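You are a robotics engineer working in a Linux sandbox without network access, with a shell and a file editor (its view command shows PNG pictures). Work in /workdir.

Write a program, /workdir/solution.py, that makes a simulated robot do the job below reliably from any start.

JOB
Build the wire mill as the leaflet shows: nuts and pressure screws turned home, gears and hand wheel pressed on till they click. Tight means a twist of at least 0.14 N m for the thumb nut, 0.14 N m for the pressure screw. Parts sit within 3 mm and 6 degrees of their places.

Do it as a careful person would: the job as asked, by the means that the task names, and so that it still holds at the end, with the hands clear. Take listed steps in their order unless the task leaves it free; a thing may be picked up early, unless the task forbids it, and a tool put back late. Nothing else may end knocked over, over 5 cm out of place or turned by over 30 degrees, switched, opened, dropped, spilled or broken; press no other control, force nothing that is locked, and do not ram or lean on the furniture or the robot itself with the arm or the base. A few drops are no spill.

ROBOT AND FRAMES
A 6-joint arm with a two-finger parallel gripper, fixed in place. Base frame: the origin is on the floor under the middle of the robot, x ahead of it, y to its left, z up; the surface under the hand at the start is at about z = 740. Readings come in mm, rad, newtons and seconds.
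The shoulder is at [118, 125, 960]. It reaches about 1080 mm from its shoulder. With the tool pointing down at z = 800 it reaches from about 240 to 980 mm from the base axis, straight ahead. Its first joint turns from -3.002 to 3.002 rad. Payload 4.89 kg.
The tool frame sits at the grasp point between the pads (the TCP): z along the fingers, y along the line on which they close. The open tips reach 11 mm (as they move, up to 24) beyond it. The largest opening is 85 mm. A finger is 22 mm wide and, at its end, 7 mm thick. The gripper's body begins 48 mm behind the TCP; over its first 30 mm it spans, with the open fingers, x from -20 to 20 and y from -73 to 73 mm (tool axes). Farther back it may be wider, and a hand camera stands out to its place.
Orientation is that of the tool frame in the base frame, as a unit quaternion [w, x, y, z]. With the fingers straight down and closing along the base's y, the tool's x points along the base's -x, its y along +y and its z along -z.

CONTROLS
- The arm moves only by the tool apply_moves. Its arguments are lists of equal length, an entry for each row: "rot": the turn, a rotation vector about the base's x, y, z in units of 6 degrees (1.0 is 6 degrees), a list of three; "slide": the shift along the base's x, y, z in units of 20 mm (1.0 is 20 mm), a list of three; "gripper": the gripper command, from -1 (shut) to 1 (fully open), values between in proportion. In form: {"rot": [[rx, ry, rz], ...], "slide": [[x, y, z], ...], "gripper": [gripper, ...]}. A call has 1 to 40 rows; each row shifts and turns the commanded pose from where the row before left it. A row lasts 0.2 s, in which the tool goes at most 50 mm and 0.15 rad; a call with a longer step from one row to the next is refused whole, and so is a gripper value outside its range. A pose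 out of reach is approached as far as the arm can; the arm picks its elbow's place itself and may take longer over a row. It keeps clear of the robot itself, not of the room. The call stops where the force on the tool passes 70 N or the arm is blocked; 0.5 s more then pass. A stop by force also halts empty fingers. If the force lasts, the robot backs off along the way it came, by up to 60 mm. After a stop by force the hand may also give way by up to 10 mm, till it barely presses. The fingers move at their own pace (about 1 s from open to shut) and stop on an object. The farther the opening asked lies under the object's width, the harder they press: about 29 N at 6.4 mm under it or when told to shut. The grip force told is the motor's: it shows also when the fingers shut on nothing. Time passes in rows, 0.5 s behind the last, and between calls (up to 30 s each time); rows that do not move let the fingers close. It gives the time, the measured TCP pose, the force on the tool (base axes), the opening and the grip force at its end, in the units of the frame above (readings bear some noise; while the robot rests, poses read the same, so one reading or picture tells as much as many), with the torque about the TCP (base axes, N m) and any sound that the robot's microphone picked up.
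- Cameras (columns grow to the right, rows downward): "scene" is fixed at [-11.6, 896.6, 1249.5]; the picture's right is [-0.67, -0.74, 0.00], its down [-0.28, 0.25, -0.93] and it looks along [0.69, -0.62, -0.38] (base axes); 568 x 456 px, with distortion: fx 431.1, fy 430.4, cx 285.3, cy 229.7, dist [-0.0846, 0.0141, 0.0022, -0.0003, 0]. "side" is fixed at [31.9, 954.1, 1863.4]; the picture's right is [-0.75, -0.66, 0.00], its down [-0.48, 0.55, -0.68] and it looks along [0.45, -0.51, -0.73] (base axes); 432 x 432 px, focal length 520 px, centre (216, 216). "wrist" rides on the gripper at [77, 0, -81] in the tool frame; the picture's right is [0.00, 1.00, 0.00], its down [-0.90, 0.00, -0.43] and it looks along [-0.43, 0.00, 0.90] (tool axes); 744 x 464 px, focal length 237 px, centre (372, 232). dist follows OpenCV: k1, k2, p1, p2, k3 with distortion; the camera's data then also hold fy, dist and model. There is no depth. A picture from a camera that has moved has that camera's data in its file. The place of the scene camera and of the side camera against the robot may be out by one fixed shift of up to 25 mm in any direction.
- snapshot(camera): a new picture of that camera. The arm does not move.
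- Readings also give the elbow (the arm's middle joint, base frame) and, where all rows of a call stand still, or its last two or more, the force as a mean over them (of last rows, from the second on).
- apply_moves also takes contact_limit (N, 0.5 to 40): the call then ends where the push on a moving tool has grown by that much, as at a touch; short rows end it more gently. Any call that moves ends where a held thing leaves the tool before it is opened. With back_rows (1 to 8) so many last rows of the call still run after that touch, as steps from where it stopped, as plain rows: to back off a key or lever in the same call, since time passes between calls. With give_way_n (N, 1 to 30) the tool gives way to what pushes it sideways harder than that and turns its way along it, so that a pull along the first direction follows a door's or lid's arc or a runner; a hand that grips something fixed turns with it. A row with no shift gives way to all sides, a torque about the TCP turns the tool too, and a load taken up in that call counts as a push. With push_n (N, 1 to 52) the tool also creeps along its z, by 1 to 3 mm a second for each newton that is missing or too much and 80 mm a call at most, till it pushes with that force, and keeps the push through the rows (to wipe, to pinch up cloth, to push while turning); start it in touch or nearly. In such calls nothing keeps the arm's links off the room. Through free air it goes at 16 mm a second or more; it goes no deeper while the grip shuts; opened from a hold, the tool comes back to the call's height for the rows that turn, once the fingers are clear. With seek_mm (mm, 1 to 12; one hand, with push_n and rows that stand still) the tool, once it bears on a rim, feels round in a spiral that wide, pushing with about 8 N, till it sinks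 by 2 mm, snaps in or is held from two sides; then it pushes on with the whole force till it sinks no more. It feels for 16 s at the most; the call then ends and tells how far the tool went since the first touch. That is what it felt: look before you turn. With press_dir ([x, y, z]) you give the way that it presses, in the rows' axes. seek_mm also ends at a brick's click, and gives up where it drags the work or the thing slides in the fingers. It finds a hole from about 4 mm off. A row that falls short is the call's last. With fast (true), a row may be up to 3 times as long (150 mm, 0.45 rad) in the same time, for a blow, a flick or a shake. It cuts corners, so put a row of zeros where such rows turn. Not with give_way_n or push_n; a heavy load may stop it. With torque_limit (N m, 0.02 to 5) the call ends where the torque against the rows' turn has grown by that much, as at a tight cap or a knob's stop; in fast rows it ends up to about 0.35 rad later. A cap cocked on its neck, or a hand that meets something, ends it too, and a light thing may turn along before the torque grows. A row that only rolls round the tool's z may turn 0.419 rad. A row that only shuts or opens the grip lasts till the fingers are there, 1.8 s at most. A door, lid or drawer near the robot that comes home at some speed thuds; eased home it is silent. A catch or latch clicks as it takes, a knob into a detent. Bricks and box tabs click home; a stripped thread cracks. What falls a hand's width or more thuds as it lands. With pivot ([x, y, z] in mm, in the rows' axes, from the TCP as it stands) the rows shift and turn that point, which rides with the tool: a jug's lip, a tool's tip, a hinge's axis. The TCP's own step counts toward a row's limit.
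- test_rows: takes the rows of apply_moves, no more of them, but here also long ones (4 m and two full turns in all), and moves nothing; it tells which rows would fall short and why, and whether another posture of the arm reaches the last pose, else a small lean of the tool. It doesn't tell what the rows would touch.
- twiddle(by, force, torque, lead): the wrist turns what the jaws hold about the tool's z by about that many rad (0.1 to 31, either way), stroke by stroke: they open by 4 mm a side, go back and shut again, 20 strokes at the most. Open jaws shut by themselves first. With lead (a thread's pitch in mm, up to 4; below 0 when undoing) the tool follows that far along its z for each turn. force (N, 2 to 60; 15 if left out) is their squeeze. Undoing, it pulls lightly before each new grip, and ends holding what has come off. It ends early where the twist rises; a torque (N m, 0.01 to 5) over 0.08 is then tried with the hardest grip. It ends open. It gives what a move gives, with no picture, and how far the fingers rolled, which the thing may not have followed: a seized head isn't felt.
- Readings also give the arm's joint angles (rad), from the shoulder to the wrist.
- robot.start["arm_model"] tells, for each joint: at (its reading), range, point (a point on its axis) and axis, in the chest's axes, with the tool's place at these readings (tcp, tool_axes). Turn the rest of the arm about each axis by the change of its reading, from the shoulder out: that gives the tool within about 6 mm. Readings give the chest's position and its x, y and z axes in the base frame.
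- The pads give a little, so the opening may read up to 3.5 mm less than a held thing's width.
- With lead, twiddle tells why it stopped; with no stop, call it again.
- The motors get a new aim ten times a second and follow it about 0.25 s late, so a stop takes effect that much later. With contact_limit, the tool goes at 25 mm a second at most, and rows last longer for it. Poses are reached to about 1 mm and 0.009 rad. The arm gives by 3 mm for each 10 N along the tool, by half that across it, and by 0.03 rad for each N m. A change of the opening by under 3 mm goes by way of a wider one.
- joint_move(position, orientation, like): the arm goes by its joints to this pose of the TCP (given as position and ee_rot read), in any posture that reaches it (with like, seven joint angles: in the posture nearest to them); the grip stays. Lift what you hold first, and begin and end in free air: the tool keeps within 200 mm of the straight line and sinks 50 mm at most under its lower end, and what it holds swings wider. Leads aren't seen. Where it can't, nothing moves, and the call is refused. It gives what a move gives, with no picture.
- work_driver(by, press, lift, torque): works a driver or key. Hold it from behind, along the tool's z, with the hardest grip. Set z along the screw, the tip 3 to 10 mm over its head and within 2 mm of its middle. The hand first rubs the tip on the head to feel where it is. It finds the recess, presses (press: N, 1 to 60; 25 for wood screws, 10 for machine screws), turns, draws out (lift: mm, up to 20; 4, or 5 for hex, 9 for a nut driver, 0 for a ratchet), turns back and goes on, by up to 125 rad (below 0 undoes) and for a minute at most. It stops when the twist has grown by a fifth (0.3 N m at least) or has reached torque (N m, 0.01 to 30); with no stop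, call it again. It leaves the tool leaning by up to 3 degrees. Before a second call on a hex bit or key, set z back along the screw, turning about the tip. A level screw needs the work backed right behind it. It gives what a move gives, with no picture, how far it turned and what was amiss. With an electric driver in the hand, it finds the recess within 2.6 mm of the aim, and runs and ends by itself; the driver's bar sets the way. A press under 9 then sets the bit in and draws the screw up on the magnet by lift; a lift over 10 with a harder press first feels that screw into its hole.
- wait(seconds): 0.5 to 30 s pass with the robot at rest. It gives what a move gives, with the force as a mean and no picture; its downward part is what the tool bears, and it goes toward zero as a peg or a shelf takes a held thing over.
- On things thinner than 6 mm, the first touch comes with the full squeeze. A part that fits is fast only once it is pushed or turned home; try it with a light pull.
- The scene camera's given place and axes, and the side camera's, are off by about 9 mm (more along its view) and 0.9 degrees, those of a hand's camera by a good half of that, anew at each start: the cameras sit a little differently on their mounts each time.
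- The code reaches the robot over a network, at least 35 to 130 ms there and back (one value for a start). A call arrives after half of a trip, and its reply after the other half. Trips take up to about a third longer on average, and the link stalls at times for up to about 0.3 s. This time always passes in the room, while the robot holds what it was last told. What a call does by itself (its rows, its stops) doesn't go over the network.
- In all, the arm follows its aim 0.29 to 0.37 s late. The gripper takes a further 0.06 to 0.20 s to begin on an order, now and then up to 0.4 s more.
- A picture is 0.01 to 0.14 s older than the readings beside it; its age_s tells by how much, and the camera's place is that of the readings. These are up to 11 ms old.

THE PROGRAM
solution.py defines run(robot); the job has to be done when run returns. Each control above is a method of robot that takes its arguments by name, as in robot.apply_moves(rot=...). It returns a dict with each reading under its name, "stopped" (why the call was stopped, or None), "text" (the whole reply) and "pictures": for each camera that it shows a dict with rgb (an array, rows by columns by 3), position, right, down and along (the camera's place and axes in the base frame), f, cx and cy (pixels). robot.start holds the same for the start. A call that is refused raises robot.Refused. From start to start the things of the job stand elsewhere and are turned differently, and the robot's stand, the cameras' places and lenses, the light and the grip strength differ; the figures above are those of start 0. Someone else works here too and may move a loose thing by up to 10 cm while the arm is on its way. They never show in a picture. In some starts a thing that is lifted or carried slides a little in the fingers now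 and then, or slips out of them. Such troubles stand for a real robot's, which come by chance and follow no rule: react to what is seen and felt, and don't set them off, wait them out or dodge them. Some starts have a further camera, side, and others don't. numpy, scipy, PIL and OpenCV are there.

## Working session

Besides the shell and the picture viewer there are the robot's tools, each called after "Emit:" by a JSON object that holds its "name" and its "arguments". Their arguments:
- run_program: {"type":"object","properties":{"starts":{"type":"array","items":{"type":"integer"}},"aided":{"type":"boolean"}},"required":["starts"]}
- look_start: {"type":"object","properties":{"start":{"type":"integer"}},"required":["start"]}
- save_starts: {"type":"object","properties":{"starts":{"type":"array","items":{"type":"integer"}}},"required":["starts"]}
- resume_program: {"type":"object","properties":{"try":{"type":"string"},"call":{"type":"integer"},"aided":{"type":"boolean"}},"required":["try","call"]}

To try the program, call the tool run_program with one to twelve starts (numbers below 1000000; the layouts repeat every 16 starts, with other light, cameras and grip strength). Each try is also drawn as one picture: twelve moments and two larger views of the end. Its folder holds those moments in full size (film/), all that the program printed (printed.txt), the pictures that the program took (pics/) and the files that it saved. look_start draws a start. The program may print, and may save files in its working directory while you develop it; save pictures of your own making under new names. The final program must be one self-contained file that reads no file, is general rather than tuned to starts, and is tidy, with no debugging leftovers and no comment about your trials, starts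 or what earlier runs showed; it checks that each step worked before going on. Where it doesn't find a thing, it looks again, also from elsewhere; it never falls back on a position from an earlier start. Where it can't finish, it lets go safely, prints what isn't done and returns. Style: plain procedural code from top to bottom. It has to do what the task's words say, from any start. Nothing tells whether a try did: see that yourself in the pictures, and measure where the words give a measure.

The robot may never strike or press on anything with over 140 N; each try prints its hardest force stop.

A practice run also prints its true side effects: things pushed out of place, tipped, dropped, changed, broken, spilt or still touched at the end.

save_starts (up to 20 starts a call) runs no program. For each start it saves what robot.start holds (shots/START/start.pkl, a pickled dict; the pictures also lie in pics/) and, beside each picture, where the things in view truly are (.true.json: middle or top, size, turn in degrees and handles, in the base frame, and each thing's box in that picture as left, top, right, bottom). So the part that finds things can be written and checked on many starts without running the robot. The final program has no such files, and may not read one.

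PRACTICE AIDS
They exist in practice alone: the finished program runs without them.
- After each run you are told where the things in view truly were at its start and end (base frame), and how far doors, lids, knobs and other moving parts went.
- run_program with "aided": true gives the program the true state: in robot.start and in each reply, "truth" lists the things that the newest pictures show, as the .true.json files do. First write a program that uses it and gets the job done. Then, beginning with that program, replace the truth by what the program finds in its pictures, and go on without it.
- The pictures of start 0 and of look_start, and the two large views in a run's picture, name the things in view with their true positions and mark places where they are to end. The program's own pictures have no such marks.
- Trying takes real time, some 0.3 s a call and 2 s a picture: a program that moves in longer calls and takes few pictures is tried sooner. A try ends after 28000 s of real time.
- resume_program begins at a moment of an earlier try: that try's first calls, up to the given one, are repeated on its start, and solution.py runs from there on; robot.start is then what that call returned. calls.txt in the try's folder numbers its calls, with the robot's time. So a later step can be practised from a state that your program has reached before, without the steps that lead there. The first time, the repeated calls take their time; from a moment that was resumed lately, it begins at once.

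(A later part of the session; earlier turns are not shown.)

```bash
cd /workdir && cat src/b_shapes* src/c_sight*
```

```text
# ---------------------------------------------------------------- shapes
# A shape is a set of convex solids, with points along its sharp edges and along the axes of its round sides.

TABLE = -12.0
BOARD = np.array([(-195, -380, TABLE), (105, 360, 0)])
BENCH = np.array([(-243, -700, TABLE), (420, 690, TABLE)])


def shape(step=2.5):
    return Bag(step=step, solids=[], outer=[], edges=[], sides=[], teeth=None)


def samples(s, length):
    n = max(1, round(length / s.step))
    return [((i + 0.5) / n, length / n) for i in range(n)]


def line(s, a, b):
    a, way = np.array(a, float), np.subtract(b, a)
    s.edges += [[*(a + u * way), *unit(way), size] for u, size in samples(s, np.linalg.norm(way))]


def arc(s, r, z, at=np.eye(4), start=0, end=360, share=1.0):
    for u, size in samples(s, r * np.radians(end - start)):
        out = turn(Z, start + u * (end - start))
        s.edges.append([*apply(at, r * out[:, 0] + z * Z), *at[:3, :3] @ out[:, 1], size * share])


def corners(low, high):
    return np.array(list(product(*zip(low, high))), float)


def box(s, low, high, edges=True):
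    c = corners(low, high)
    s.solids.append(c)
    for a, b in combinations(c, 2):
        if edges and np.count_nonzero(a - b) == 1:
            line(s, a, b)


def rod(s, r, z0, z1, at=np.eye(4), rims=None):
    ring = np.array([r * turn(Z, a)[:, 0] for a in range(0, 360, 20)])
    s.solids.append(apply(at, np.vstack([ring + z0 * Z, ring + z1 * Z])))
    for z in (z0, z1) if rims is None else rims:
        arc(s, r, z, at)
    s.sides += [[*apply(at, (z0 + u * (z1 - z0)) * Z), *at[:3, 2], side * r, size]
                for u, size in samples(s, z1 - z0) for side in (1, -1)]


def toothed(s, count, root, tip, z0, z1):
    """A gear wheel. Its teeth are kept as runs of points over three teeth each, on both faces and on the rim."""
    rod(s, tip, z0, z1, rims=())
    s.solids[-1][:, :2] *= root / tip
    s.outer.append(s.solids[-1] * (tip / root, tip / root, 1))
    for r, z in product((root, tip), (z0, z1)):
        arc(s, r, z, share=0.35)
    a = np.add.outer(np.arange(count), np.arange(12) / 4) * 2 * np.pi / count
    s.teeth = np.vstack([np.dstack([r * np.cos(a), r * np.sin(a), np.full(a.shape, z)])
                         for r, z in (((root + tip) / 2, z0), ((root + tip) / 2, z1), (tip - 0.7, (z0 + z1) / 2))])


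def planes_of(solids):
    """The faces of convex solids as an array of plane equations, 20 for each solid."""
    return np.array([np.resize(np.unique(ConvexHull(c).equations.round(5), axis=0), (20, 4)) for c in solids])


def surface(solids, step):
    points = []
    for c in solids:
        for a, b, d in c[ConvexHull(c).simplices]:
            n = int(max(np.linalg.norm([b - a, d - a, d - b], axis=1)) / step * 1.5) + 1
            i, j = np.triu_indices(n + 1)
            points.append(a + np.outer(i / n, b - a) + np.outer((n - j) / n, d - a))
    points = np.vstack(points)
    return points[np.unique((points / step).round(), axis=0, return_index=True)[1]]


def finish(s, **more):
    s.edges, s.sides = np.reshape(s.edges, (-1, 7)), np.reshape(s.sides, (-1, 8))
    solids = s.solids + s.outer
    s.planes, s.bulk = planes_of(s.solids), planes_of(solids)
    s.skin = surface(solids, max(2.5, s.step * 0.6) if s.step < 10 else 40)
    s.hull = np.vstack(solids)[ConvexHull(np.vstack(solids)).vertices]
    s.radius = np.linalg.norm(s.hull, axis=1).max()
    s.sketches, s.probes = {}, s.skin[np.linspace(0, len(s.skin) - 1, 32).astype(int)] * 0.9
    vars(s).update(more)
    return s


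def block_shape(height, notches):
    """A slider with an H-shaped plan; notches holds 1 for a half bore on top and -1 for one below."""
    s, h, r = shape(), height / 2, 7.4
    half_bore = pose(R=turn(Y, 90))
    for sx, sy in product((1, -1), (1, -1)):
        plan = np.array([(0, 12.4), (8.5, 12.4), (8.5, 16.8), (11.3, 16.8)]) * (sx, sy)
        box(s, (*plan[1], -h), (*plan[3], h), edges=False)
        for p in plan[1:]:
            line(s, (*p, -h), (*p, h))
        for side in (1, -1):
            path = [*plan, (11.3 * sx, r * sy * (side in notches))] + [(0, r * sy)] * (side in notches)
            for a, b in zip(path, path[1:]):
                line(s, (*a, side * h), (*b, side * h))
    for side, x in product(notches, (11.3, -11.3)):
        arc(s, r, x, shifted(half_bore, side * (h + 0.4) * Z), 93 - 90 * side - 180, 87 - 90 * side)
    cuts = [(-12.4, 0), (-r, 0), (-5.2, 4.9), (0, 7), (5.2, 4.9), (r, 0), (12.4, 0)]
    for pair in zip(cuts, cuts[1:]):
        s.solids.append(np.array([(x, y, side * (h - depth * (side in notches)))
                                  for x in (11.3, -11.3) for y, depth in pair for side in (1, -1)]))
    return s


def frame_shape():
    s = shape(5)
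    box(s, (-53.5, -64, 0), (53.5, 64, 11))
    box(s, (-26, -34, 11), (26, 34, 28))
    for sy in (1, -1):
        box(s, (-13, 34 * sy, 11), (13, 50 * sy, 33.5), edges=False)
        for y in (34, 50):
            line(s, (-13, y * sy, 33.5), (13, y * sy, 33.5))
        for sx in (1, -1):
            box(s, (13 * sx, 34 * sy, 11), (29 * sx, 50 * sy, 110.4))
            r, top = (3, 136) if sx == sy else (2.5, 117.5)
            rod(s, r, 110.4, top, pose((21 * sx, 42 * sy, 0)), rims=[top])
    return s


def board_shape():
    s = shape(12)
    box(s, BOARD[0], BOARD[1], edges=False)
    mat = [(-192, -377, 0), (102, -377, 0), (102, 357, 0), (-192, 357, 0)]
    for a, b in zip(mat, mat[1:] + mat):
        line(s, a, b)
    return s


def holder_shape(dx, dy, height):
    s = shape(5)
    box(s, (-dx, -dy, 0), (dx, dy, height))
    return s


def leaflet_shape():
    """The leaflet on its stand, with the origin in the middle of its lower edge."""
    s, top = shape(10), turn(Y, -60) @ (303 * X)
    s.solids.append(np.array([p + y * Y for p in (0 * X, 4 * X, top, top + 4 * X) for y in (-214, 214)]))
    box(s, (2, -214, 0), (190, 214, 2), edges=False)
    return s


def pad_edges():
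    """Edge rows of the wide open finger pads, in the tool frame."""
    s = shape(2)
    for side in (1, -1):
        line(s, (-7, 42.5 * side, 10.45), (7, 42.5 * side, 10.45))
        for x, y in ((-10.3, 42.5), (10.8, 44.35), (10.8, 49.55)):
            line(s, (x, y * side, -22), (x, y * side, 5))
    return np.array(s.edges)


def nut_shape():
    s = shape(2)
    rod(s, 11, -2.6, 6.9)
    rod(s, 7.3, -6.9, -2.6)
    for z in (-6.9, 6.9):
        arc(s, 3.1, z)
    return s


def plate_shape():
    s = shape(4)
    box(s, (-28.9, -53.7, -10), (28.9, 53.7, -0.4))
    rod(s, 8, -0.4, 21.5)
    rod(s, 4.8, 21.5, 39)
    for x, y, z in product((-21, 0, 21), (-42, 42), (-10, -0.4)):
        arc(s, 3.3 if x else 4.36, z, pose((x, y, 0)))
    return s


def roll_shape(steps):
    """A roll with its gear end along z; steps gives the radius and the end of each seat."""
    s, z = shape(3.5), 54.5
    rod(s, 16, -29, 29)
    rod(s, 7, -54.5, -29)
    rod(s, 7, 29, z)
    for r, end in steps:
        rod(s, r, z, end)
        z = end
    return s


def gear_shape():
    s = shape()
    toothed(s, 18, 15, 17.9, -7, 7)
    for z in (-7, 7):
        arc(s, 5.7, z)
    return s


def wheel_shape():
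    s = shape(4)
    rod(s, 35.7, -3.3, 2.7)
    rod(s, 11.1, -6.2, 9.6)
    rod(s, 3.7, 2.7, 22, pose((30.2, 0, 0)), rims=())
    rod(s, 5.2, 22, 36.4, pose((30.2, 0, 0)), rims=[36.4])
    for z in (-6.2, 9.6):
        arc(s, 4.2, z)
    return s


def screw_shape():
    s = shape(3)
    toothed(s, 34, 25, 27.4, -5, 4.8)
    rod(s, 8.9, 4.8, 6.4, rims=[6.4])
    rod(s, 4, -40.2, -5)
    return s


def pinion_shape():
    s = shape()
    toothed(s, 20, 14.4, 16.8, -18, -9)
    rod(s, 8.5, -9, 19.5)
    rod(s, 4, -28, 28, pose((0, 0, 12.8), turn(Y, 90)))
    arc(s, 5, -18)
    return s


# ---------------------------------------------------------------- the hand

def tip_reach(gap):
    """How far the fingertips stand out beyond the TCP."""
    return np.sqrt(57.1 ** 2 - (gap / 2 - 5) ** 2) - 32.7


def hand_boxes(gap, closed=None):
    """Boxes round the hand as (low, high) corners in the tool frame, taking in the way from gap to closed."""
    closed = gap if closed is None else closed
    inner, h, t = closed / 2, gap / 2, tip_reach(closed)
    finger = [((-11, inner, t - 38), (11, h + 7.3, t)), ((-7.5, inner + 7, t - 38), (7.5, h + 13.7, t - 6.3)),
              ((-14, inner, t - 60), (14, h + 15, t - 38)), ((-14, inner, t - 60), (14, h + 32, t - 43)),
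              ((-17, max(inner, 6), -62), (17, min(75, h + 46), t - 58)), ((-19.5, 6, -92), (19.5, 75, -62))]
    other = [((a[0], -b[1], a[2]), (b[0], -a[1], b[2])) for a, b in finger]
    return np.array(other + finger + [((-15, -42, -101), (15, 42, -48)), ((-38, -40, -200), (38, 40, -101)),
                                      ((-54, -18, -118), (-31, 18, -82)), ((37, -16, -125), (97, 16, -82))])


def carried(planes, T):
    """Plane equations taken along by a pose."""
    normals = planes[..., :3] @ T[:3, :3].T
    return np.concatenate([normals, planes[..., 3:] - (normals @ T[:3, 3])[..., None]], axis=-1)


# ---------------------------------------------------------------- pictures and edges

def view_of(picture):
    """A picture of the wrist camera with what is needed to measure in it."""
    axes = Rotation.from_matrix(np.transpose([picture[k] for k in ("right", "down", "along")])).as_matrix()
    rgb = np.asarray(picture["rgb"], np.uint8)
    tones = cv2.GaussianBlur(np.sqrt(rgb.astype(np.float32) + 8) * 2000, (0, 0), 0.6).astype(np.uint16)
    return Bag(rig=pose(picture["position"], axes), tool=S.mill @ S.tool, rgb=rgb, tones=tones, f=picture["f"],
               centre=np.array([picture["cx"], picture["cy"]]) - 0.5, size=np.array(rgb.shape[1::-1]),
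               fingers=[corners(*b) for b in hand_boxes(S.gap)[:-3]])


def snapshot():
    return view_of(S.robot.snapshot(camera="wrist")["pictures"]["wrist"])


def camera(view):
    return inv(S.mill) @ view.rig @ S.mount


def project(view, points):
    """Pixels and depths of points."""
    c = apply(inv(camera(view)), points)
    depth = np.maximum(c[..., 2], 1.0)
    return c[..., :2] / depth[..., None] * view.f + view.centre, depth


def hidden(planes, points, eye, skin=0.15):
    """Which points have one of the solids between them and the eye."""
    flat = planes.reshape(-1, 4).T.astype(np.float32)
    a = (np.float32(points) @ flat[:3] + flat[3] + np.float32(skin)).reshape(len(points), *planes.shape[:2])
    b = (np.float32(eye - points) @ flat[:3] + np.float32(1e-6)).reshape(a.shape)
    t = -a / np.where(b == 0, np.float32(1e-9), b)
    return (np.where(b < 0, t, 0).max(2) < np.where(b >= 0, t, 1).min(2)).any(1)


def outline(s, eye):
    """The edge points of a shape that an eye sees, in the shape's frame: places, directions and lengths."""
    centre, axis, r = s.sides[:, :3], s.sides[:, 3:6], s.sides[:, 6:7]
    out = eye - centre - axis * np.sum((eye - centre) * axis, axis=1, keepdims=True)
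    k = abs(r) / (np.linalg.norm(out, axis=1, keepdims=True) + 1e-9)
    limb = centre + abs(r) * k * unit(out) + r * np.sqrt(abs(1 - k * k)) * np.cross(axis, unit(out))
    rows = np.vstack([s.edges, np.hstack([limb, axis, s.sides[:, 7:]])[k[:, 0] < 1]])
    return rows[~hidden(s.planes, rows[:, :3], eye)]


def screens(view, centre, radius, but):
    """The solids of the hand and of other things that may hide something round a centre."""
    if not hasattr(view, "planes"):
        view.planes = planes_of(view.fingers)
    eye = camera(view)[:3, 3]
    planes = [carried(view.planes, inv(S.mill) @ view.tool)]
    for thing in S.things:
        if thing is not but and thing.pose is not None:
            p = thing.pose[:3, 3]
            along = np.clip((p - eye) @ unit(centre - eye), 0, np.linalg.norm(centre - eye))
            if np.linalg.norm(eye + along * unit(centre - eye) - p) < radius + thing.shape.radius:
                planes.append(carried(thing.shape.planes, thing.pose))
    return np.vstack(planes)


def seen_edges(s, T, view, but):
    """The rows of outline that show in a view when the shape stands at T."""
    eye = camera(view)[:3, 3]
    rows = outline(s, apply(inv(T), eye))
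    uv, depth = project(view, apply(T, rows[:, :3]))
    rows = rows[(depth > 30) & (uv > 4).all(1) & (uv < view.size - 5).all(1)]
    return rows[~hidden(screens(view, T[:3, 3], s.radius, but), apply(T, rows[:, :3]), eye, 0.6)]


def find_edges(view, uv, normal, span):
    """Look across each predicted edge for the real one: its offset in pixels, its contrast and how well it runs."""
    steps = np.arange(-span - 1, span + 1.01, 0.5)
    along = normal[:, ::-1] * (1, -1)
    grid = uv[:, None, None] + steps[:, None, None] * normal[:, None, None] + [[-1], [0], [1]] * along[:, None, None]
    strip = cv2.remap(view.tones, np.float32(grid).reshape(len(uv), -1, 2), None, cv2.INTER_CUBIC,
                      borderMode=cv2.BORDER_REPLICATE).reshape(len(uv), -1, 3, 3).astype(np.float32) / 100
    mean = (strip[:, :, 0] + strip[:, :, 1] + strip[:, :, 2]) / 3
    slope = np.linalg.norm(mean[:, 2:] - mean[:, :-2], axis=2)
    peaks = slope[:, 1:-1] * ((slope[:, 1:-1] >= slope[:, :-2]) & (slope[:, 1:-1] > slope[:, 2:]))
    i, n = (np.sqrt(peaks) * np.exp(-(steps[2:-2] / span) ** 2)).argmax(1), np.arange(len(uv))
    a, b, c = slope[n, i], slope[n, i + 1], slope[n, i + 2]
    offset = steps[i + 2] + 0.5 * np.clip(0.5 * (a - c) / np.minimum(a - 2 * b + c, -1e-6), -1, 1)
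    across = np.linalg.norm(strip[n, i + 2, 2] - strip[n, i + 2, 0], axis=1) / 2
    return offset, peaks[n, i], b * b / (b * b + 4 * across * across + 1e-6)


def measure(view, rows, T, span):
    """Compare edge rows of a shape at T with a view."""
    points = apply(T, rows[:, :3])
    uv, depth = project(view, points)
    run = (project(view, points + 0.1 * rows[:, 3:6] @ T[:3, :3].T)[0] - uv) * 10
    normal = unit(run[:, ::-1] * (-1, 1))
    offset, contrast, straight = find_edges(view, uv, normal, span)
    R = camera(view)[:3, :3]
    pull = np.c_[normal * view.f, -np.sum(normal * (uv - view.centre), axis=1)] / depth[:, None] @ R.T
    return Bag(points=points, uv=uv, pull=pull, offset=offset, contrast=contrast, straight=straight,
               pixels=np.linalg.norm(run, axis=1) * rows[:, 6])


def nudge(T, step):
    return pose(T[:3, 3] + step[:3], Rotation.from_rotvec(step[3:]).as_matrix() @ T[:3, :3])


def best_step(J, measured, span, gone):
    """The robust least squares step onto measured edges, held back by the way that is gone already."""
    offset, step = np.concatenate([m.offset for m in measured]), np.zeros(len(gone))
    weight = np.concatenate([np.minimum(m.pixels, 5) * m.straight / (1 + 100 / (m.contrast ** 2 + 1e-6))
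                             for m in measured])
    for k in (0.6, 0.4, 0.3, 0.2, 0.2):
        JW = J.T * (weight / (1 + ((offset - J @ step) / (k * span)) ** 2))
        step = np.linalg.solve(JW @ J + np.eye(len(gone)), JW @ offset - gone)
    return step


def fit(s, T, views, spans=(4, 3, 2, 1.5), slack=(5, 5, 5, 15, 15, 15), axes=np.eye(3), but=None):
    """Move a shape onto its edges in the views. slack: how far it may be from T, in mm and degrees along axes."""
    basis, gone = block_diag(axes, axes) * np.r_[slack[:3], np.radians(slack[3:])], np.zeros(6)
    for i, span in enumerate(spans):
        if i % 3 == 0:
            seen = [(view, rows) for view in views for rows in [seen_edges(s, T, view, but)] if len(rows) > 3]
        if not seen:
            break
        measured = [measure(view, rows, T, span) for view, rows in seen]
        J = np.vstack([np.hstack([m.pull, np.cross(m.points - T[:3, 3], m.pull)]) for m in measured])
        step = best_step(J @ basis, measured, span, gone)
        T, gone = nudge(T, basis @ step), gone + step
    return T


def beat(s, T, view, but):
    """How many pixels of a gear's teeth should show in a view, and how many of them show the beat of teeth."""
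    eye, runs = camera(view)[:3, 3], apply(T, s.teeth)
    uv, depth = project(view, runs)
    pitch = np.linalg.norm(uv[:, 8] - uv[:, 4], axis=1)
    seen = ((depth > 30) & (uv > 2).all(2) & (uv < view.size - 3).all(2)).all(1) & (pitch > 2.5)
    seen &= ~hidden(np.vstack([screens(view, T[:3, 3], s.radius, but), carried(s.planes, T)]), runs[:, 6], eye)
    tones = cv2.remap(view.tones, np.float32(uv), None, cv2.INTER_CUBIC) / 100
    tones -= tones.mean(1, keepdims=True)
    share = (abs(1j ** np.arange(12) @ tones) ** 2).sum(1) / 6 / ((tones ** 2).sum((1, 2)) + 100)
    return 0.75 * pitch @ seen, 0.75 * (pitch * ramp(share, 0.1, 0.45)) @ seen


def agreement(s, T, views, but=None):
    """How many pixels of a shape's edges should show in the views, and how many of them do."""
    due = found = 0.0
    for view in views:
        rows = seen_edges(s, T, view, but)
        if len(rows):
            m = measure(view, rows, T, 2)
            due += m.pixels.sum()
            found += m.pixels @ (m.straight * m.contrast ** 2 / (m.contrast ** 2 + 25) / (1 + (m.offset / 0.9) ** 4))
    return due, found


def evidence(s, T, views, but=None):
    """The same for edges and teeth together."""
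    teeth = [beat(s, T, view, but) for view in views if s.teeth is not None]
    return np.sum([agreement(s, T, views, but), *teeth], axis=0)


def shares(s, poses, views, but=None):
    """The share of a shape's edges that shows at each of some rival poses; what is hidden counts against a pose."""
    due, found = np.transpose([agreement(s, T, views, but) for T in poses])
    return (found + 0.3 * (due.max() - due)) / (due.max() + 40) * (found > 0.1 * due.max())


# ---------------------------------------------------------------- searching for a shape

SPIRAL = np.array([turn(Z, 137.508 * i) @ turn(Y, np.degrees(np.arccos(1 - (i + 0.5) / 60))) @ Z for i in range(120)])


def sketch(s, k):
    """64 evenly spread edge rows of a shape, as seen from the k-th direction of SPIRAL."""
    if k not in s.sketches:
        rows = outline(s, SPIRAL[k] * max(220, 2 * s.radius))
        total = np.cumsum(rows[:, 6])
        s.sketches[k] = np.c_[rows[np.searchsorted(total, (np.arange(64) + 0.5) / 64 * total[-1]), :6],
                              np.full(64, total[-1] / 64)]
    return s.sketches[k]


def edge_maps(view, middle, half, cell):
    """How much each cell round a pixel looks like an edge, for 8 directions of its normal."""
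    size = int(2 * half * cell) + 1
    crop = cv2.warpAffine(view.tones, np.c_[np.eye(2), half * cell - middle], (size, size),
                          borderMode=cv2.BORDER_REPLICATE).astype(np.float32) / 100
    gx, gy = cv2.Sobel(crop, -1, 1, 0) / 8, cv2.Sobel(crop, -1, 0, 1) / 8
    xx, xy, yy = [cv2.GaussianBlur(g.sum(2), (0, 0), 0.6) for g in (gx * gx, gx * gy, gy * gy)]
    maps, disc = [], np.ones((int(cell / 1.5) * 2 + 1,) * 2, np.uint8)
    for a in np.arange(8) * np.pi / 8:
        c, s = float(np.cos(a)), float(np.sin(a))
        across = c * c * xx + 2 * c * s * xy + s * s * yy
        edge = cv2.GaussianBlur(cv2.dilate(across / (across + 6 * (xx + yy - across) + 40), disc), (0, 0), 0.5 * cell)
        edge = cv2.warpAffine(edge, np.c_[np.eye(2) / cell, [0, 0]], (2 * half + 1,) * 2)
        maps.append(edge - 0.5 * cv2.GaussianBlur(edge, (0, 0), 3) - 0.15)
    return np.array(maps)


def stuff_map(s, view, middle, half, cell):
    """How much each cell round a pixel stands out from the mat or the table in the colour of a shape."""
    stuff = np.float32(view.bare * (view.stuff @ s.likeness - 0.65))
    return cv2.warpAffine(stuff, np.c_[np.eye(2) * 2 / cell, half - (middle - 0.5) / cell], (2 * half + 1,) * 2)


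def search(s, views, poses, shifts, keep=5):
    """Try every pose with every shift in the views; returns the best few that differ from each other."""
    poses, scores = np.array(poses), np.zeros((len(poses), len(shifts)), np.float32)
    R, middle = poses[:, :3, :3], poses[:, :3, 3].mean(0)
    for view in views:
        towards = np.einsum("hij,hi->hj", R, camera(view)[:3, 3] - poses[:, :3, 3])
        rows = np.array([sketch(s, k) for k in (towards @ SPIRAL.T).argmax(1)])
        points = np.hstack([rows[..., :3], np.tile(s.probes, (len(R), 1, 1))]) @ R.transpose(0, 2, 1)
        points += poses[:, None, :3, 3]
        uv, (centre, depth) = project(view, points)[0], project(view, middle)
        run = (project(view, points[:, :64] + 0.1 * rows[..., 3:6] @ R.transpose(0, 2, 1))[0] - uv[:, :64]) * 10
        cell = np.clip(s.radius / 16 * view.f / depth, 1, 4)
        cells, moves = (uv - centre) / cell, (project(view, middle + shifts)[0] - centre) / cell
        moves = np.clip(moves, -40, 40).round().astype(int)
        cells = np.clip(cells, -70, 70).round().astype(int)
        half = abs(cells).max() + abs(moves).max() + 1
        n = 2 * half + 1
        inner = stuff_map(s, view, centre, half, cell) if hasattr(view, "stuff") else np.zeros((n, n), np.float32)
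        maps = np.append(edge_maps(view, centre, half, cell), inner)
        bins = (np.arctan2(run[..., 0], -run[..., 1]) * 8 / np.pi).round().astype(int) % 8
        bins = np.pad(bins, ((0, 0), (0, 32)), constant_values=8)
        index = ((bins * n + cells[..., 1] + half) * n + cells[..., 0] + half).astype(np.int32)
        moves, back = np.unique((moves @ (1, n)).astype(np.int32), return_inverse=True)
        weight = np.pad(np.linalg.norm(run, axis=2) * rows[..., 6], ((0, 0), (0, 32)), "mean")
        weight = np.float32(weight * ((uv > 0) & (uv < view.size)).all(2))
        for h in range(len(poses)):
            scores[h] += (weight[h] @ maps.take(index[h, :, None] + moves))[back]
    best = []
    for h in np.argsort(-scores.max(1)):
        T = shifted(poses[h], shifts[scores[h].argmax()])
        if all(mismatch(s, T, other) > 0.25 * s.radius for other in best):
            best.append(T)
        if len(best) == keep:
            break
    return best


def grid(reach, step, heights=(0,)):
    steps = np.arange(-round(reach / step), round(reach / step) + 1) * step
    return np.array([(x, y, z) for x in steps for y in steps for z in heights if np.hypot(x, y) <= reach + step / 2])


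def twin(s, T, near):
    """Of the poses that look the same as T, the one that is turned least from near."""
    if s.round:
        options = [swing(near[:3, 2], T[:3, :3] @ F[:, 2]) @ near[:3, :3] for F in s.twins]
    else:
        options = [T[:3, :3] @ F for F in s.twins]
    return pose(T[:3, 3], max(options, key=lambda R: np.sum(R * near[:3, :3])))


def mismatch(s, A, B):
    """The farthest that a corner of a shape moves between two poses."""
    return np.linalg.norm(apply(twin(s, A, B), s.hull) - apply(B, s.hull), axis=1).max()
```

```bash
cd /workdir && cat src/d_find* src/e_parts* src/f_survey*
```

```text
# ---------------------------------------------------------------- finding the mill

HALF_TURNS = [np.eye(3), turn(Z, 180), turn(X, 180), turn(Y, 180)]
FRAME = finish(frame_shape(), round=False, twins=HALF_TURNS[:2], colour=2)
MAT = finish(board_shape())
SEAT = np.repeat([4, 0.015], 3)  # how far a camera may sit off its given place, in mm and rad


def align(views):
    """Set the mill's place and the wrist camera's seat roughly, so that all views of the mill's frame agree."""
    marks, mill = [], S.mill
    for view in views:
        T = search(FRAME, [view], [np.eye(4)], grid(30, 2.5), 1)[0]
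        T = fit(FRAME, T, [view], (8, 6, 4, 3, 2), (15, 15, 15, 3, 3, 3))
        marks.append(project(view, apply(T, FRAME.skin[::200]))[0])

    def errors(x):
        S.mill, S.mount = mill @ pose(x[:3], turn(Z, x[3])), nudge(np.eye(4), x[4:] * SEAT)
        return np.r_[np.ravel([project(v, FRAME.skin[::200])[0] - uv for v, uv in zip(views, marks)]), x[4:]]

    errors(least_squares(errors, np.zeros(10), loss="soft_l1").x)


def calibrate(views, spans):
    """Refine the mill's place and the camera's seat on the edges of the frame, the mat and the finger pads."""
    seen = [(v, seen_edges(s, np.eye(4), v, None), False) for v in views for s in (FRAME, MAT)]
    seen += [(v, pad_edges(), True) for v in views]
    for span in spans:
        measured, J = [], []
        for view, rows, in_hand in [entry for entry in seen if len(entry[1])]:
            m, C = measure(view, rows, inv(S.mill) @ view.tool if in_hand else np.eye(4), span), camera(view)
            of_mill = np.c_[m.pull, np.cross(m.points, m.pull)[:, 2] / 50] * (not in_hand) * 20
            of_seat = -np.c_[m.pull @ C[:3, :3], np.cross(m.points - C[:3, 3], m.pull) @ C[:3, :3]] * SEAT
            measured.append(m)
            J.append(np.c_[of_mill, of_seat])
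        gone = np.r_[np.zeros(4), np.r_[S.mount[:3, 3], rotvec(S.mount[:3, :3])] / SEAT]
        step = best_step(np.vstack(J), measured, span, gone)
        S.mill = S.mill @ pose(step[:3] * 20, turn(Z, np.degrees(step[3] * 0.4)))
        S.mount = S.mount @ nudge(np.eye(4), step[4:] * SEAT)


# ---------------------------------------------------------------- the parts and how they may lie

COLOURS = ["gold", "red", "blue", "dark", "pale"]


def distinct(s, rotations, degrees):
    """Those of the rotations that make the shape look different from each other."""
    kept = np.zeros((0, 3, 3))
    for R in rotations:
        same = R @ np.array(s.twins)
        close = kept[:, :, 2] @ same[:, :, 2].T if s.round else (np.einsum("aij,bij->ab", kept, same) - 1) / 2
        if not (close > np.cos(np.radians(degrees))).any():
            kept = np.concatenate([kept, R[None]])
    return kept


def downhill(s, up):
    """Of the directions near up in a shape, the one that brings its mass lowest when it points up."""
    near = np.array([up, *[swing(Z, up) @ turn(Z, a) @ turn(X, 5) @ Z for a in range(0, 360, 30)]])
    return near[(((s.mass - s.hull) @ near.T).max(0) + 0.02 * (np.arange(13) > 0)).argmin()]


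def rests(s):
    """The directions in a shape that point up when it lies still on a level surface."""
    ups = unit(-np.unique(ConvexHull(s.hull).equations[:, :3].round(4), axis=0))
    return np.array([up for up in ups if (downhill(s, up) == up).all()])


def pinch(width, us, vs, azimuths=(0,), spin=1, cost=0):
    """Ways to close the fingers across a part's z: the pads touch at the places (u, v), with v along z."""
    return Bag(width=width, patch=np.array(list(product(us, vs)), float), spin=spin, cost=cost,
               frames=[turn(Z, a - 90) for a in azimuths])


def across(radius, z0, z1):
    return pinch(2 * radius, [0], np.linspace(z0, z1, 9), range(0, 180, 30), 8)


def end_on(width, us, vs):
    """The way to close the fingers along a part's z: the pads touch at the places (x, y)."""
    return Bag(**vars(pinch(width, us, vs)) | {"frames": [turn(X, -90)]})


def block_pinches(height):
    zs = np.linspace(1 - height / 2, height / 2 - 1, 7)
    return [pinch(22.6, (-15, -12, -9, 9, 12, 15), zs), pinch(33.6, (-10, 10), zs, [90]),
            end_on(height, range(-10, 11, 4), (-12, -9, 9, 12)), pinch(39.6, (-5, 0, 5), zs, (48, 68, 112, 132), 8, 4)]


def kind(s, colour, twins, pinches, round=False, flip=None):
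    """A sort of part. Turned over about the height flip, it looks almost the same."""
    finish(s, colour=COLOURS.index(colour), round=round, twins=[HALF_TURNS[i] for i in twins], pinches=pinches,
           enough=0.25 if s.outer else 0.3, flips=[] if flip is None else [pose(2 * flip * Z, turn(X, 180))],
           mass=np.average([c.mean(0) for c in s.solids], axis=0, weights=[ConvexHull(c).volume for c in s.solids]))
    s.doubted = []
    s.rests, s.likeness = rests(s), np.where(np.arange(5) == s.colour, 1, 0.4) / 255
    s.flat = distinct(s, [turn(Z, yaw) @ swing(up, Z) for up in s.rests for yaw in range(0, 360, 10)], 7)
    return s


def gear_kind(colour):
    return kind(gear_shape(), colour, [0, 2], [across(16, -7, 7), end_on(14, (-12, -7, 7, 12), (-7, 0, 7))], True)


KINDS = {"bearing": kind(block_shape(16.8, [1]), "gold", [0, 1], block_pinches(16.8), flip=0),
         "red block": kind(block_shape(32.5, [1, -1]), "red", [0, 1, 2, 3], block_pinches(32.5)),
         "black block": kind(block_shape(22.8, [-1]), "dark", [0, 1], block_pinches(22.8), flip=0),
         "top plate": kind(plate_shape(), "blue", [0, 1],
                           [across(8, 0, 21), pinch(57.8, range(-20, 21, 4), (-9, -5, -1))]),
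         "pinion": kind(pinion_shape(), "gold", [0, 1],
                        [pinch(17, [0], np.linspace(-8, 19, 9), [90], 8), across(15, -18, -9),
                         pinch(56, (-3, 0, 3), (10, 13, 16))]),
         "thumb nut": kind(nut_shape(), "gold", [0],
                           [across(11, -2.6, 6.8), end_on(13.6, (-5, 5), (-4, 0, 4))], True, flip=2.1),
         "pressure screw": kind(screw_shape(), "pale", [0], [across(25, -5, 5)], True),
         "grooved roll": kind(roll_shape([(5.4, 72.9), (3.8, 90)]), "pale", [0], [across(16, -20, 20)], True),
         "plain roll": kind(roll_shape([(5.4, 69)]), "pale", [0], [across(16, -20, 20)], True),
         "white gear": gear_kind("pale"),
         "black gear": gear_kind("dark"),
         "hand wheel": kind(wheel_shape(), "dark", [0], [across(36, -4, 4)])}


def ground(points):
    """The height of the board or the table under points."""
    return np.where(within(points, BOARD), 0.0, TABLE)


def lowest(s, R):
    return (s.hull @ R[2]).min()


def levelled(s, T):
    """The same pose of a round shape, spun so that its x is level."""
    if not s.round or abs(T[2, 2]) > 0.999:
        return T
    x = unit(np.cross(Z, T[:3, 2]))
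    return pose(T[:3, 3], np.c_[x, np.cross(T[:3, 2], x), T[:3, 2]])


def standing(s, R, xy, level):
    return pose((xy[0], xy[1], level - lowest(s, R)), R)


def lying_flat(s, T, within):
    """The pose nearest to T in which the shape rests level on the board or the table, if one is that near."""
    ups = s.rests @ T[:3, :3].T
    up = ups[ups[:, 2].argmax()]
    if s.round:
        side = unit(np.cross(Z, T[:3, 2]) + 1e-6)
        leans = np.degrees(np.arccos(np.clip(s.rests[:, 2], -1, 1))) - angle(T[:3, 2], Z)
        up = turn(side, -leans[abs(leans).argmin()]) @ Z
    R = swing(up, Z) @ T[:3, :3]
    for level in (0, TABLE):
        flat = standing(s, R, T[:2, 3], level)
        if mismatch(s, flat, T) < within:
            return flat
    return None


def tipped(s, T):
    """The pose in which a shape comes to rest when it is let go at T on the mat."""
    up, pivot = T[2, :3], s.hull[(s.hull @ T[2, :3]).argmin()]
    for _ in range(20):
        up = downhill(s, up)
    flat = lying_flat(s, T @ pose(R=swing(up, T[2, :3])), np.inf)
    return levelled(s, shifted(flat, (apply(T, pivot) - apply(flat, pivot)) * (1, 1, 0)))


def tilted_guesses(s, xy):
    """Poses that lean on a rim of the board, if one is near."""
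    poses = []
    for (axis, out), (side, sign) in product(enumerate((X, Y)), enumerate((-1, 1))):
        if abs(xy[axis] - BOARD[side, axis] - 8 * sign) < s.radius + 4:
            poses += [standing(s, turn(np.cross(Z, sign * out), lean) @ R, xy, TABLE)
                      for lean in (18, 31, 44) for R in s.flat if s.round or abs(R[2, 2]) > 0.9]
    return poses


def judge(s, T, views):
    """How well the views and the ground bear out a pose: a score that grows with the evidence, and a share."""
    due, found = evidence(s, T, views)
    points = apply(T, s.skin)
    sunk = min((ground(points) - points[:, 2]).max(), max(TABLE - points[:, 2].min(), buried(points)))
    doubt = (0.3 + 0.7 * ramp(filled(s, T, views), 0.1, 0.75)) / (1 + (max(0.0, sunk - 1) / 3) ** 2)
    doubt *= ramp(clash(s, T), 0.5, 0.15) * ramp(behind_leaflet(points, 0).mean(), 0.6, 0.3)
    doubt *= 0.7 ** max(0, doubts(s, T) - 1)
    return found * doubt - 1.15 * s.enough * due, found * doubt / (due + 40)


def behind_leaflet(points, margin):
    p = apply(inv(S.leaflet.pose), points)
    return (p[..., 0] > -margin) & (abs(p[..., 1]) < 214 + 9 * margin)


def clash(s, T, but=None):
    """The share of a shape's inside that the mill and other parts take up."""
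    inside = np.zeros(len(s.probes), bool)
    for thing in loose() + built():
        if thing is not but and apart(thing.pose, T)[0] < s.radius + thing.shape.radius:
            planes, points = thing.shape.bulk, apply(inv(thing.pose) @ T, s.probes)
            inside |= ((planes[..., :3] @ points.T + planes[..., 3:]).max(1) < 0).any(0)
    return inside.mean()


def doubts(s, T):
    """How often a closer look has not borne out a pose."""
    return sum(mismatch(s, other, T) < 3 for other in s.doubted)


def filled(s, T, views):
    """The share of a shape's inside that stands out from the mat or the table in its own colour."""
    stuff = total = 3.0
    for view in views:
        index, inside = pixels_of(view, apply(T, s.probes))
        index = index[inside & view.bare.take(index)]
        stuff, total = stuff + view.stuff.reshape(-1, 5)[index].sum(0) @ s.likeness, total + len(index)
    return stuff / total


def clarity(thing, T, views):
    """How clearly the views show a part at T, where 1 is just enough."""
    due, found = evidence(thing.shape, T, views, thing)
    return (found / (due + 40) + 0.1 * filled(thing.shape, T, views)) / thing.shape.enough


def buried(points):
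    """How deep points reach into the board."""
    return np.minimum(points - (BOARD[0] - 50 * Z), BOARD[1] - points).min(1).max()


def settle(s, T, views):
    """Fit a pose to the views, lying flat where that is as good. Returns its score, its share and the pose."""
    T = fit(s, T, views, (5, 4, 3, 2, 1.5))
    free, flat = (*judge(s, T, views), T), lying_flat(s, T, 3.0)
    if flat is None:
        return free
    flat = fit(s, flat, views, (2, 1.5), (3, 3, 1e-3, 1e-3, 1e-3, 10))
    score, share = judge(s, flat, views)
    return (max(score, free[0]), share, flat) if share > free[1] - 0.04 else free


def best_views(views, p, n, but=None):
    """The n views that show a place largest and from different sides."""
    marks, options, chosen = p + grid(10, 10), [], []
    for view in views:
        eye, (uv, depth) = camera(view)[:3, 3], project(view, marks)
        clear = (uv > 12).all(1) & (uv < view.size - 12).all(1) & (depth > 40)
        if clear.mean() > 0.6:
            clear &= ~hidden(screens(view, p, 12, but), marks, eye)
            options.append([clear.mean() ** 3 / np.linalg.norm(eye - p), unit(eye - p), view, clear.mean()])
    options = [option for option in options if option[3] > 0.5]
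    while options and len(chosen) < n:
        options.sort(key=lambda option: option[0])
        _, direction, view, _ = options.pop()
        chosen.append(view)
        for option in options:
            option[0] *= min(1, 0.5 + angle(option[1], direction) / 50)
    return chosen


def identify(s, p, views, anyhow):
    """The best pose for a shape near a point, as settle gives it. anyhow tries all turns and heights."""
    reach, step = 10 + s.radius / 8, s.radius / 11
    if anyhow:
        turns = distinct(s, [swing(up, Z) if yaw == 0 else turn(Z, yaw) @ swing(up, Z)
                             for up in SPIRAL for yaw in range(0, 360, 18)], 14)
        groups = [([pose(p, R) for R in turns], grid(reach - 2, 1.4 * step, np.arange(-3, 4) * 1.4 * step))]
    else:
        levels = np.unique(ground(p + grid(reach + 6, 4)))
        groups = [([standing(s, R, p, 0) for R in s.flat], grid(reach, step, levels)),
                  (tilted_guesses(s, p), grid(reach, step))]
    ranked, best = [search(s, views[:3], poses, shifts, 10) for poses, shifts in groups if poses], None
    for rank in range(10):
        for result in [settle(s, guesses[rank], views) for guesses in ranked if rank < len(guesses)]:
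            best = result if best is None or result[0] > best[0] else best
        if rank > 1 and not 0.7 * s.enough < best[1] < 1.8 * s.enough:
            break
    flipped = [settle(s, standing(s, T[:3, :3], T[:2, 3], best[2][2, 3] + lowest(s, best[2][:3, :3])), views)
               for T in [best[2] @ F for F in s.flips]]
    return max([best, *flipped], key=lambda result: result[0])


# ---------------------------------------------------------------- what stands out from the mat and the table

HOLDERS = [(55, -290, 18, 70, 28), (-50, -330, 4, 4, 12), (-150, -285, 21, 14, 8.4), (-150, -345, 21, 14, 8.4),
           (-63, -221, 33, 11, 12), *[(x, y, 22, 5, 12) for x in (-145, -75) for y in (251, 299)]]


def ramp(value, zero, one):
    return np.clip((value - zero) / (one - zero), 0, 1)


def within(points, bounds, margin=0.0):
    return ((points[..., :2] > bounds[0, :2] - margin) & (points[..., :2] < bounds[1, :2] + margin)).all(-1)


def cover(view, solids):
    """The pixels that convex solids cover, in the view at half size."""
    mask = np.zeros(view.size[::-1] // 2, np.uint8)
    for solid in solids:
        uv, depth = project(view, solid)
        if depth.max() > 20:
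            cv2.fillConvexPoly(mask, cv2.convexHull(np.clip(uv / 2, -9000, 9000).astype(np.int32)), 1)
    return cv2.dilate(mask, np.ones((3, 3), np.uint8)) > 0


def solids_of(things):
    return [apply(thing.pose, solid) for thing in things for solid in thing.shape.solids + thing.shape.outer]


def study(view):
    """Work out where a view shows bare mat or table, and how much of each colour stands out from them."""
    C, small = camera(view), cv2.resize(view.rgb, None, fx=0.5, fy=0.5, interpolation=cv2.INTER_AREA)
    v, u = np.indices(small.shape[:2]) * 2 + 0.5 - view.centre[::-1, None, None]
    rays = np.dstack([u, v, np.full(u.shape, view.f)]) @ C[:3, :3].T
    top, low = [C[:3, 3] + rays * ((z - C[2, 3]) / np.minimum(rays[..., 2:], -1e-3)) for z in (0, TABLE)]
    view.clear = ~cover(view, [apply(inv(S.mill) @ view.tool, c) for c in view.fingers])
    free = view.clear & ~cover(view, solids_of(t for t in S.things if t.fixed or t.built))
    mat = free & within(top, BOARD, -5)
    table = free & within(low, BENCH) & ~within(top, BOARD, 2) & ~within(low, BOARD, 3)
    r, g, b = np.log(small.astype(np.float32) + 6).transpose(2, 0, 1)
    tint, odd = np.dstack([g, g - b, r - g]), np.zeros(g.shape, np.float32)
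    if mat.sum() > 2000:
        S.grey = np.median(tint[mat], axis=0)
    fine = np.float32(view.tones[..., 1])
    fine = cv2.GaussianBlur(abs(fine - cv2.GaussianBlur(fine, (0, 0), 1.2)), (0, 0), 2)[::2, ::2]
    busy = np.zeros(g.shape, np.float32)
    for region in [region for region in (mat, table) if region.sum() > 200]:
        busy += region * ramp(fine - 1.5 * np.median(fine[region]), BUSY[0], BUSY[1])
        usual = np.median(tint[region], axis=0)
        plain = (region & (abs(tint - usual) < (0.45, 0.16, 0.1)).all(2))[..., None]
        sums = cv2.resize(np.float32(np.dstack([tint - usual, g * 0 + 1]) * plain), None, fx=0.25, fy=0.25,
                          interpolation=cv2.INTER_AREA)
        sums = cv2.resize(cv2.GaussianBlur(sums, (0, 0), 3), g.shape[::-1])
        d = tint - usual - sums[..., :3] / (sums[..., 3:] + 0.02)
        d /= np.dstack([np.where(d[..., 0] < 0, 0.5, 0.25), g * 0 + 0.2, g * 0 + 0.13])
        odd += region * ramp(np.linalg.norm(d, axis=2), 0.5, 1.2)
    light, yellow, reddish = (tint - S.grey).transpose(2, 0, 1)
    red = ramp(reddish - 0.2 * yellow, 0.35, 0.55)
    blue = ramp(-reddish - 0.3 * yellow, 0.15, 0.35)
    gold = ramp(yellow + 0.15 * light, 0.2, 0.45) * (1 - red)
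    view.bare, view.pale = mat | table, np.uint8(255 * ramp(yellow, 0.25, 0.12) * ramp(light, -0.1, 0.2))
    grey, dark = np.maximum(0, 1 - gold - red - blue), ramp(light, -0.06, -0.37)
    view.colours = np.uint8(255 * np.dstack([gold, red, blue, grey * dark, grey * (1 - dark)]))
    view.stuff = np.uint8(odd[..., None] * view.colours)
    view.stuff[..., 4] = np.maximum(view.stuff[..., 4], 255 * busy * grey - view.stuff[..., 3] / 2)


def study_mill(view, colour):
    """Take the mill as a background too, against which one colour stands out."""
    mill = view.clear & cover(view, solids_of(built()))
    view.bare = (view.bare | mill) & ~cover(view, solids_of(t for t in built() if t.shape.colour == colour))
    view.stuff[mill] = view.colours[mill] * (np.arange(5) == colour)


def pixels_of(view, points):
    """Flat indices of points in the view at half size, and which of them lie in it."""
    uv, depth = project(view, points)
    inside = (depth > 30) & (uv > 0).all(-1) & (uv < view.size - 1).all(-1)
    return ((uv / 2 + 0.25).astype(np.int32) * inside[..., None]) @ (1, view.size[0] // 2), inside


def find_leaflet(views):
    """The place of the leaflet, from where pale paper borders on the table."""
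    top = turn(Y, -60) @ X
    edge = [(0 * X + y * Y, top) for y in range(-200, 201, 20)]
    edge += [(along * top + 212 * side * Y, -side * Y) for along in range(10, 120, 15) for side in (1, -1)]
    probes = np.array([[p + 3 * inward, p - 5 * inward] for p, inward in edge])
    best = pose((175, 0, TABLE))
    for step, reach in ((4, 60), (1, 4)):
        poses = [pose(best[:3, 3] + (x, 2 * y, 0), turn(Z, a) @ best[:3, :3]) for x, y, _ in grid(reach, step)
                 for a in np.arange(-reach, reach + 1, 1.5 * step) / 3 if abs(y) < 36]
        points, score = np.array([apply(T, probes) for T in poses], np.float32), 0
        for view in views:
            index, inside = pixels_of(view, points)
            pale = view.pale.take(index).astype(np.int16)
            score = score + ((pale[..., 0] - pale[..., 1]) * (inside & view.clear.take(index)).all(-1)).sum(1)
        best = poses[score.argmax()]
    return best


def votes(views, points):
    """For each point, how much of each colour that no known thing accounts for shows there in the views."""
    total, weights = np.zeros((len(points), 5), np.float32), np.full(len(points), 0.5, np.float32)
    for view in views:
        known = cover(view, solids_of(loose()))
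        index, inside = pixels_of(view, points)
        near = np.minimum(1, (260 / np.linalg.norm(points - camera(view)[:3, 3], axis=1)) ** 2)
        weight = near * inside * (view.bare & ~known).take(index)
        total += weight[:, None] * view.stuff.reshape(-1, 5)[index] / 255
        weights += weight
    return total / weights[:, None]


def add_thing(name, s, T, fixed=False):
    S.things.append(Bag(name=name, shape=s, pose=T, last=None, sure=np.inf, fixed=fixed, built=s is FRAME))
    return S.things[-1]


def forget(thing):
    thing.last, thing.pose, thing.built = thing.pose, None, False


def missing():
    return [thing for thing in S.things if thing.pose is None]


def loose():
    return [thing for thing in S.things if thing.pose is not None and not thing.fixed and not thing.built]


def built():
    return [thing for thing in S.things if thing.built]


def unsure():
    """For each name, a part that is missing or else the one that has been seen least clearly."""
    for thing in missing():
        thing.sure = 0
    return {t.name: t for t in sorted(loose() + missing(), key=lambda t: -t.sure) if t.sure < 1.6}.values()


def recognise(thing, p, views, anyhow):
    """The best pose for a part near a point, as settle gives it; where the part was last is tried too."""
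    s, views = thing.shape, best_views(views, p, 4)
    if not views:
        return -np.inf, 0, None
    results = [identify(s, p, views, anyhow)]
    if thing.last is not None and np.linalg.norm(thing.last[:3, 3] - p) < s.radius + 15:
        results.append(settle(s, thing.last, views))
    return max(results, key=lambda result: result[0])


def find_parts(views, centre=np.zeros(3), reach=700, anyhow=False, heights=(8, 20, 40)):
    """Give a pose to those of the missing parts that the views show within reach of a centre."""
    xs, ys = np.arange(-240, 260, 4.0), np.arange(-560, 520, 4.0)
    floor = np.stack(np.broadcast_arrays(xs[:, None], ys, 0), axis=-1)
    floor[..., 2] = ground(floor)
    points = floor + np.multiply.outer(heights, Z)[:, None, None]
    region = (np.linalg.norm(floor - centre * (1, 1, 0), axis=2) < reach) & ~behind_leaflet(floor, 6)
    tally, stale = np.zeros((*points.shape[:3], 5), np.float32), region
    allowed = np.dstack([region] * 5)
    for _ in range(len(missing()) + 8):
        tally[:, stale] = votes(views, points[:, stale].reshape(-1, 3)).reshape(len(heights), -1, 5)
        wanted = np.isin(range(5), [thing.shape.colour for thing in unsure()])
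        smooth = np.array([cv2.GaussianBlur(level, (0, 0), 1.3) for level in tally]) * wanted * allowed
        level, i, j, colour = np.unravel_index(smooth.argmax(), smooth.shape)
        if smooth.max() < 0.25:
            return
        results = []
        for thing in [thing for thing in unsure() if thing.shape.colour == colour]:
            p = points[level, i, j]
            for _ in range(4):
                weight = tally[..., colour] ** 4 * (np.linalg.norm(points - p, axis=-1) < thing.shape.radius + 2)
                p = np.tensordot(weight, points, 3) / weight.sum()
            results.append((*recognise(thing, p, views, anyhow), thing))
        _, share, T, thing = max(results, key=lambda result: result[0])
        gone = np.linalg.norm(floor - floor[i, j], axis=2)
        note('find', thing.name, share, thing.sure, smooth.max(), T)
        if share / thing.shape.enough > max(1, thing.sure + 0.2):
            thing.pose, thing.sure = levelled(thing.shape, T), share / thing.shape.enough
            for other in loose():
                if other.shape.radius < thing.shape.radius and clash(other.shape, other.pose, other) > 0.3:
                    other.pose, allowed[..., other.shape.colour] = None, region
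        else:
            allowed[..., colour] &= gone > 22
        stale = region & (gone < 130)
```

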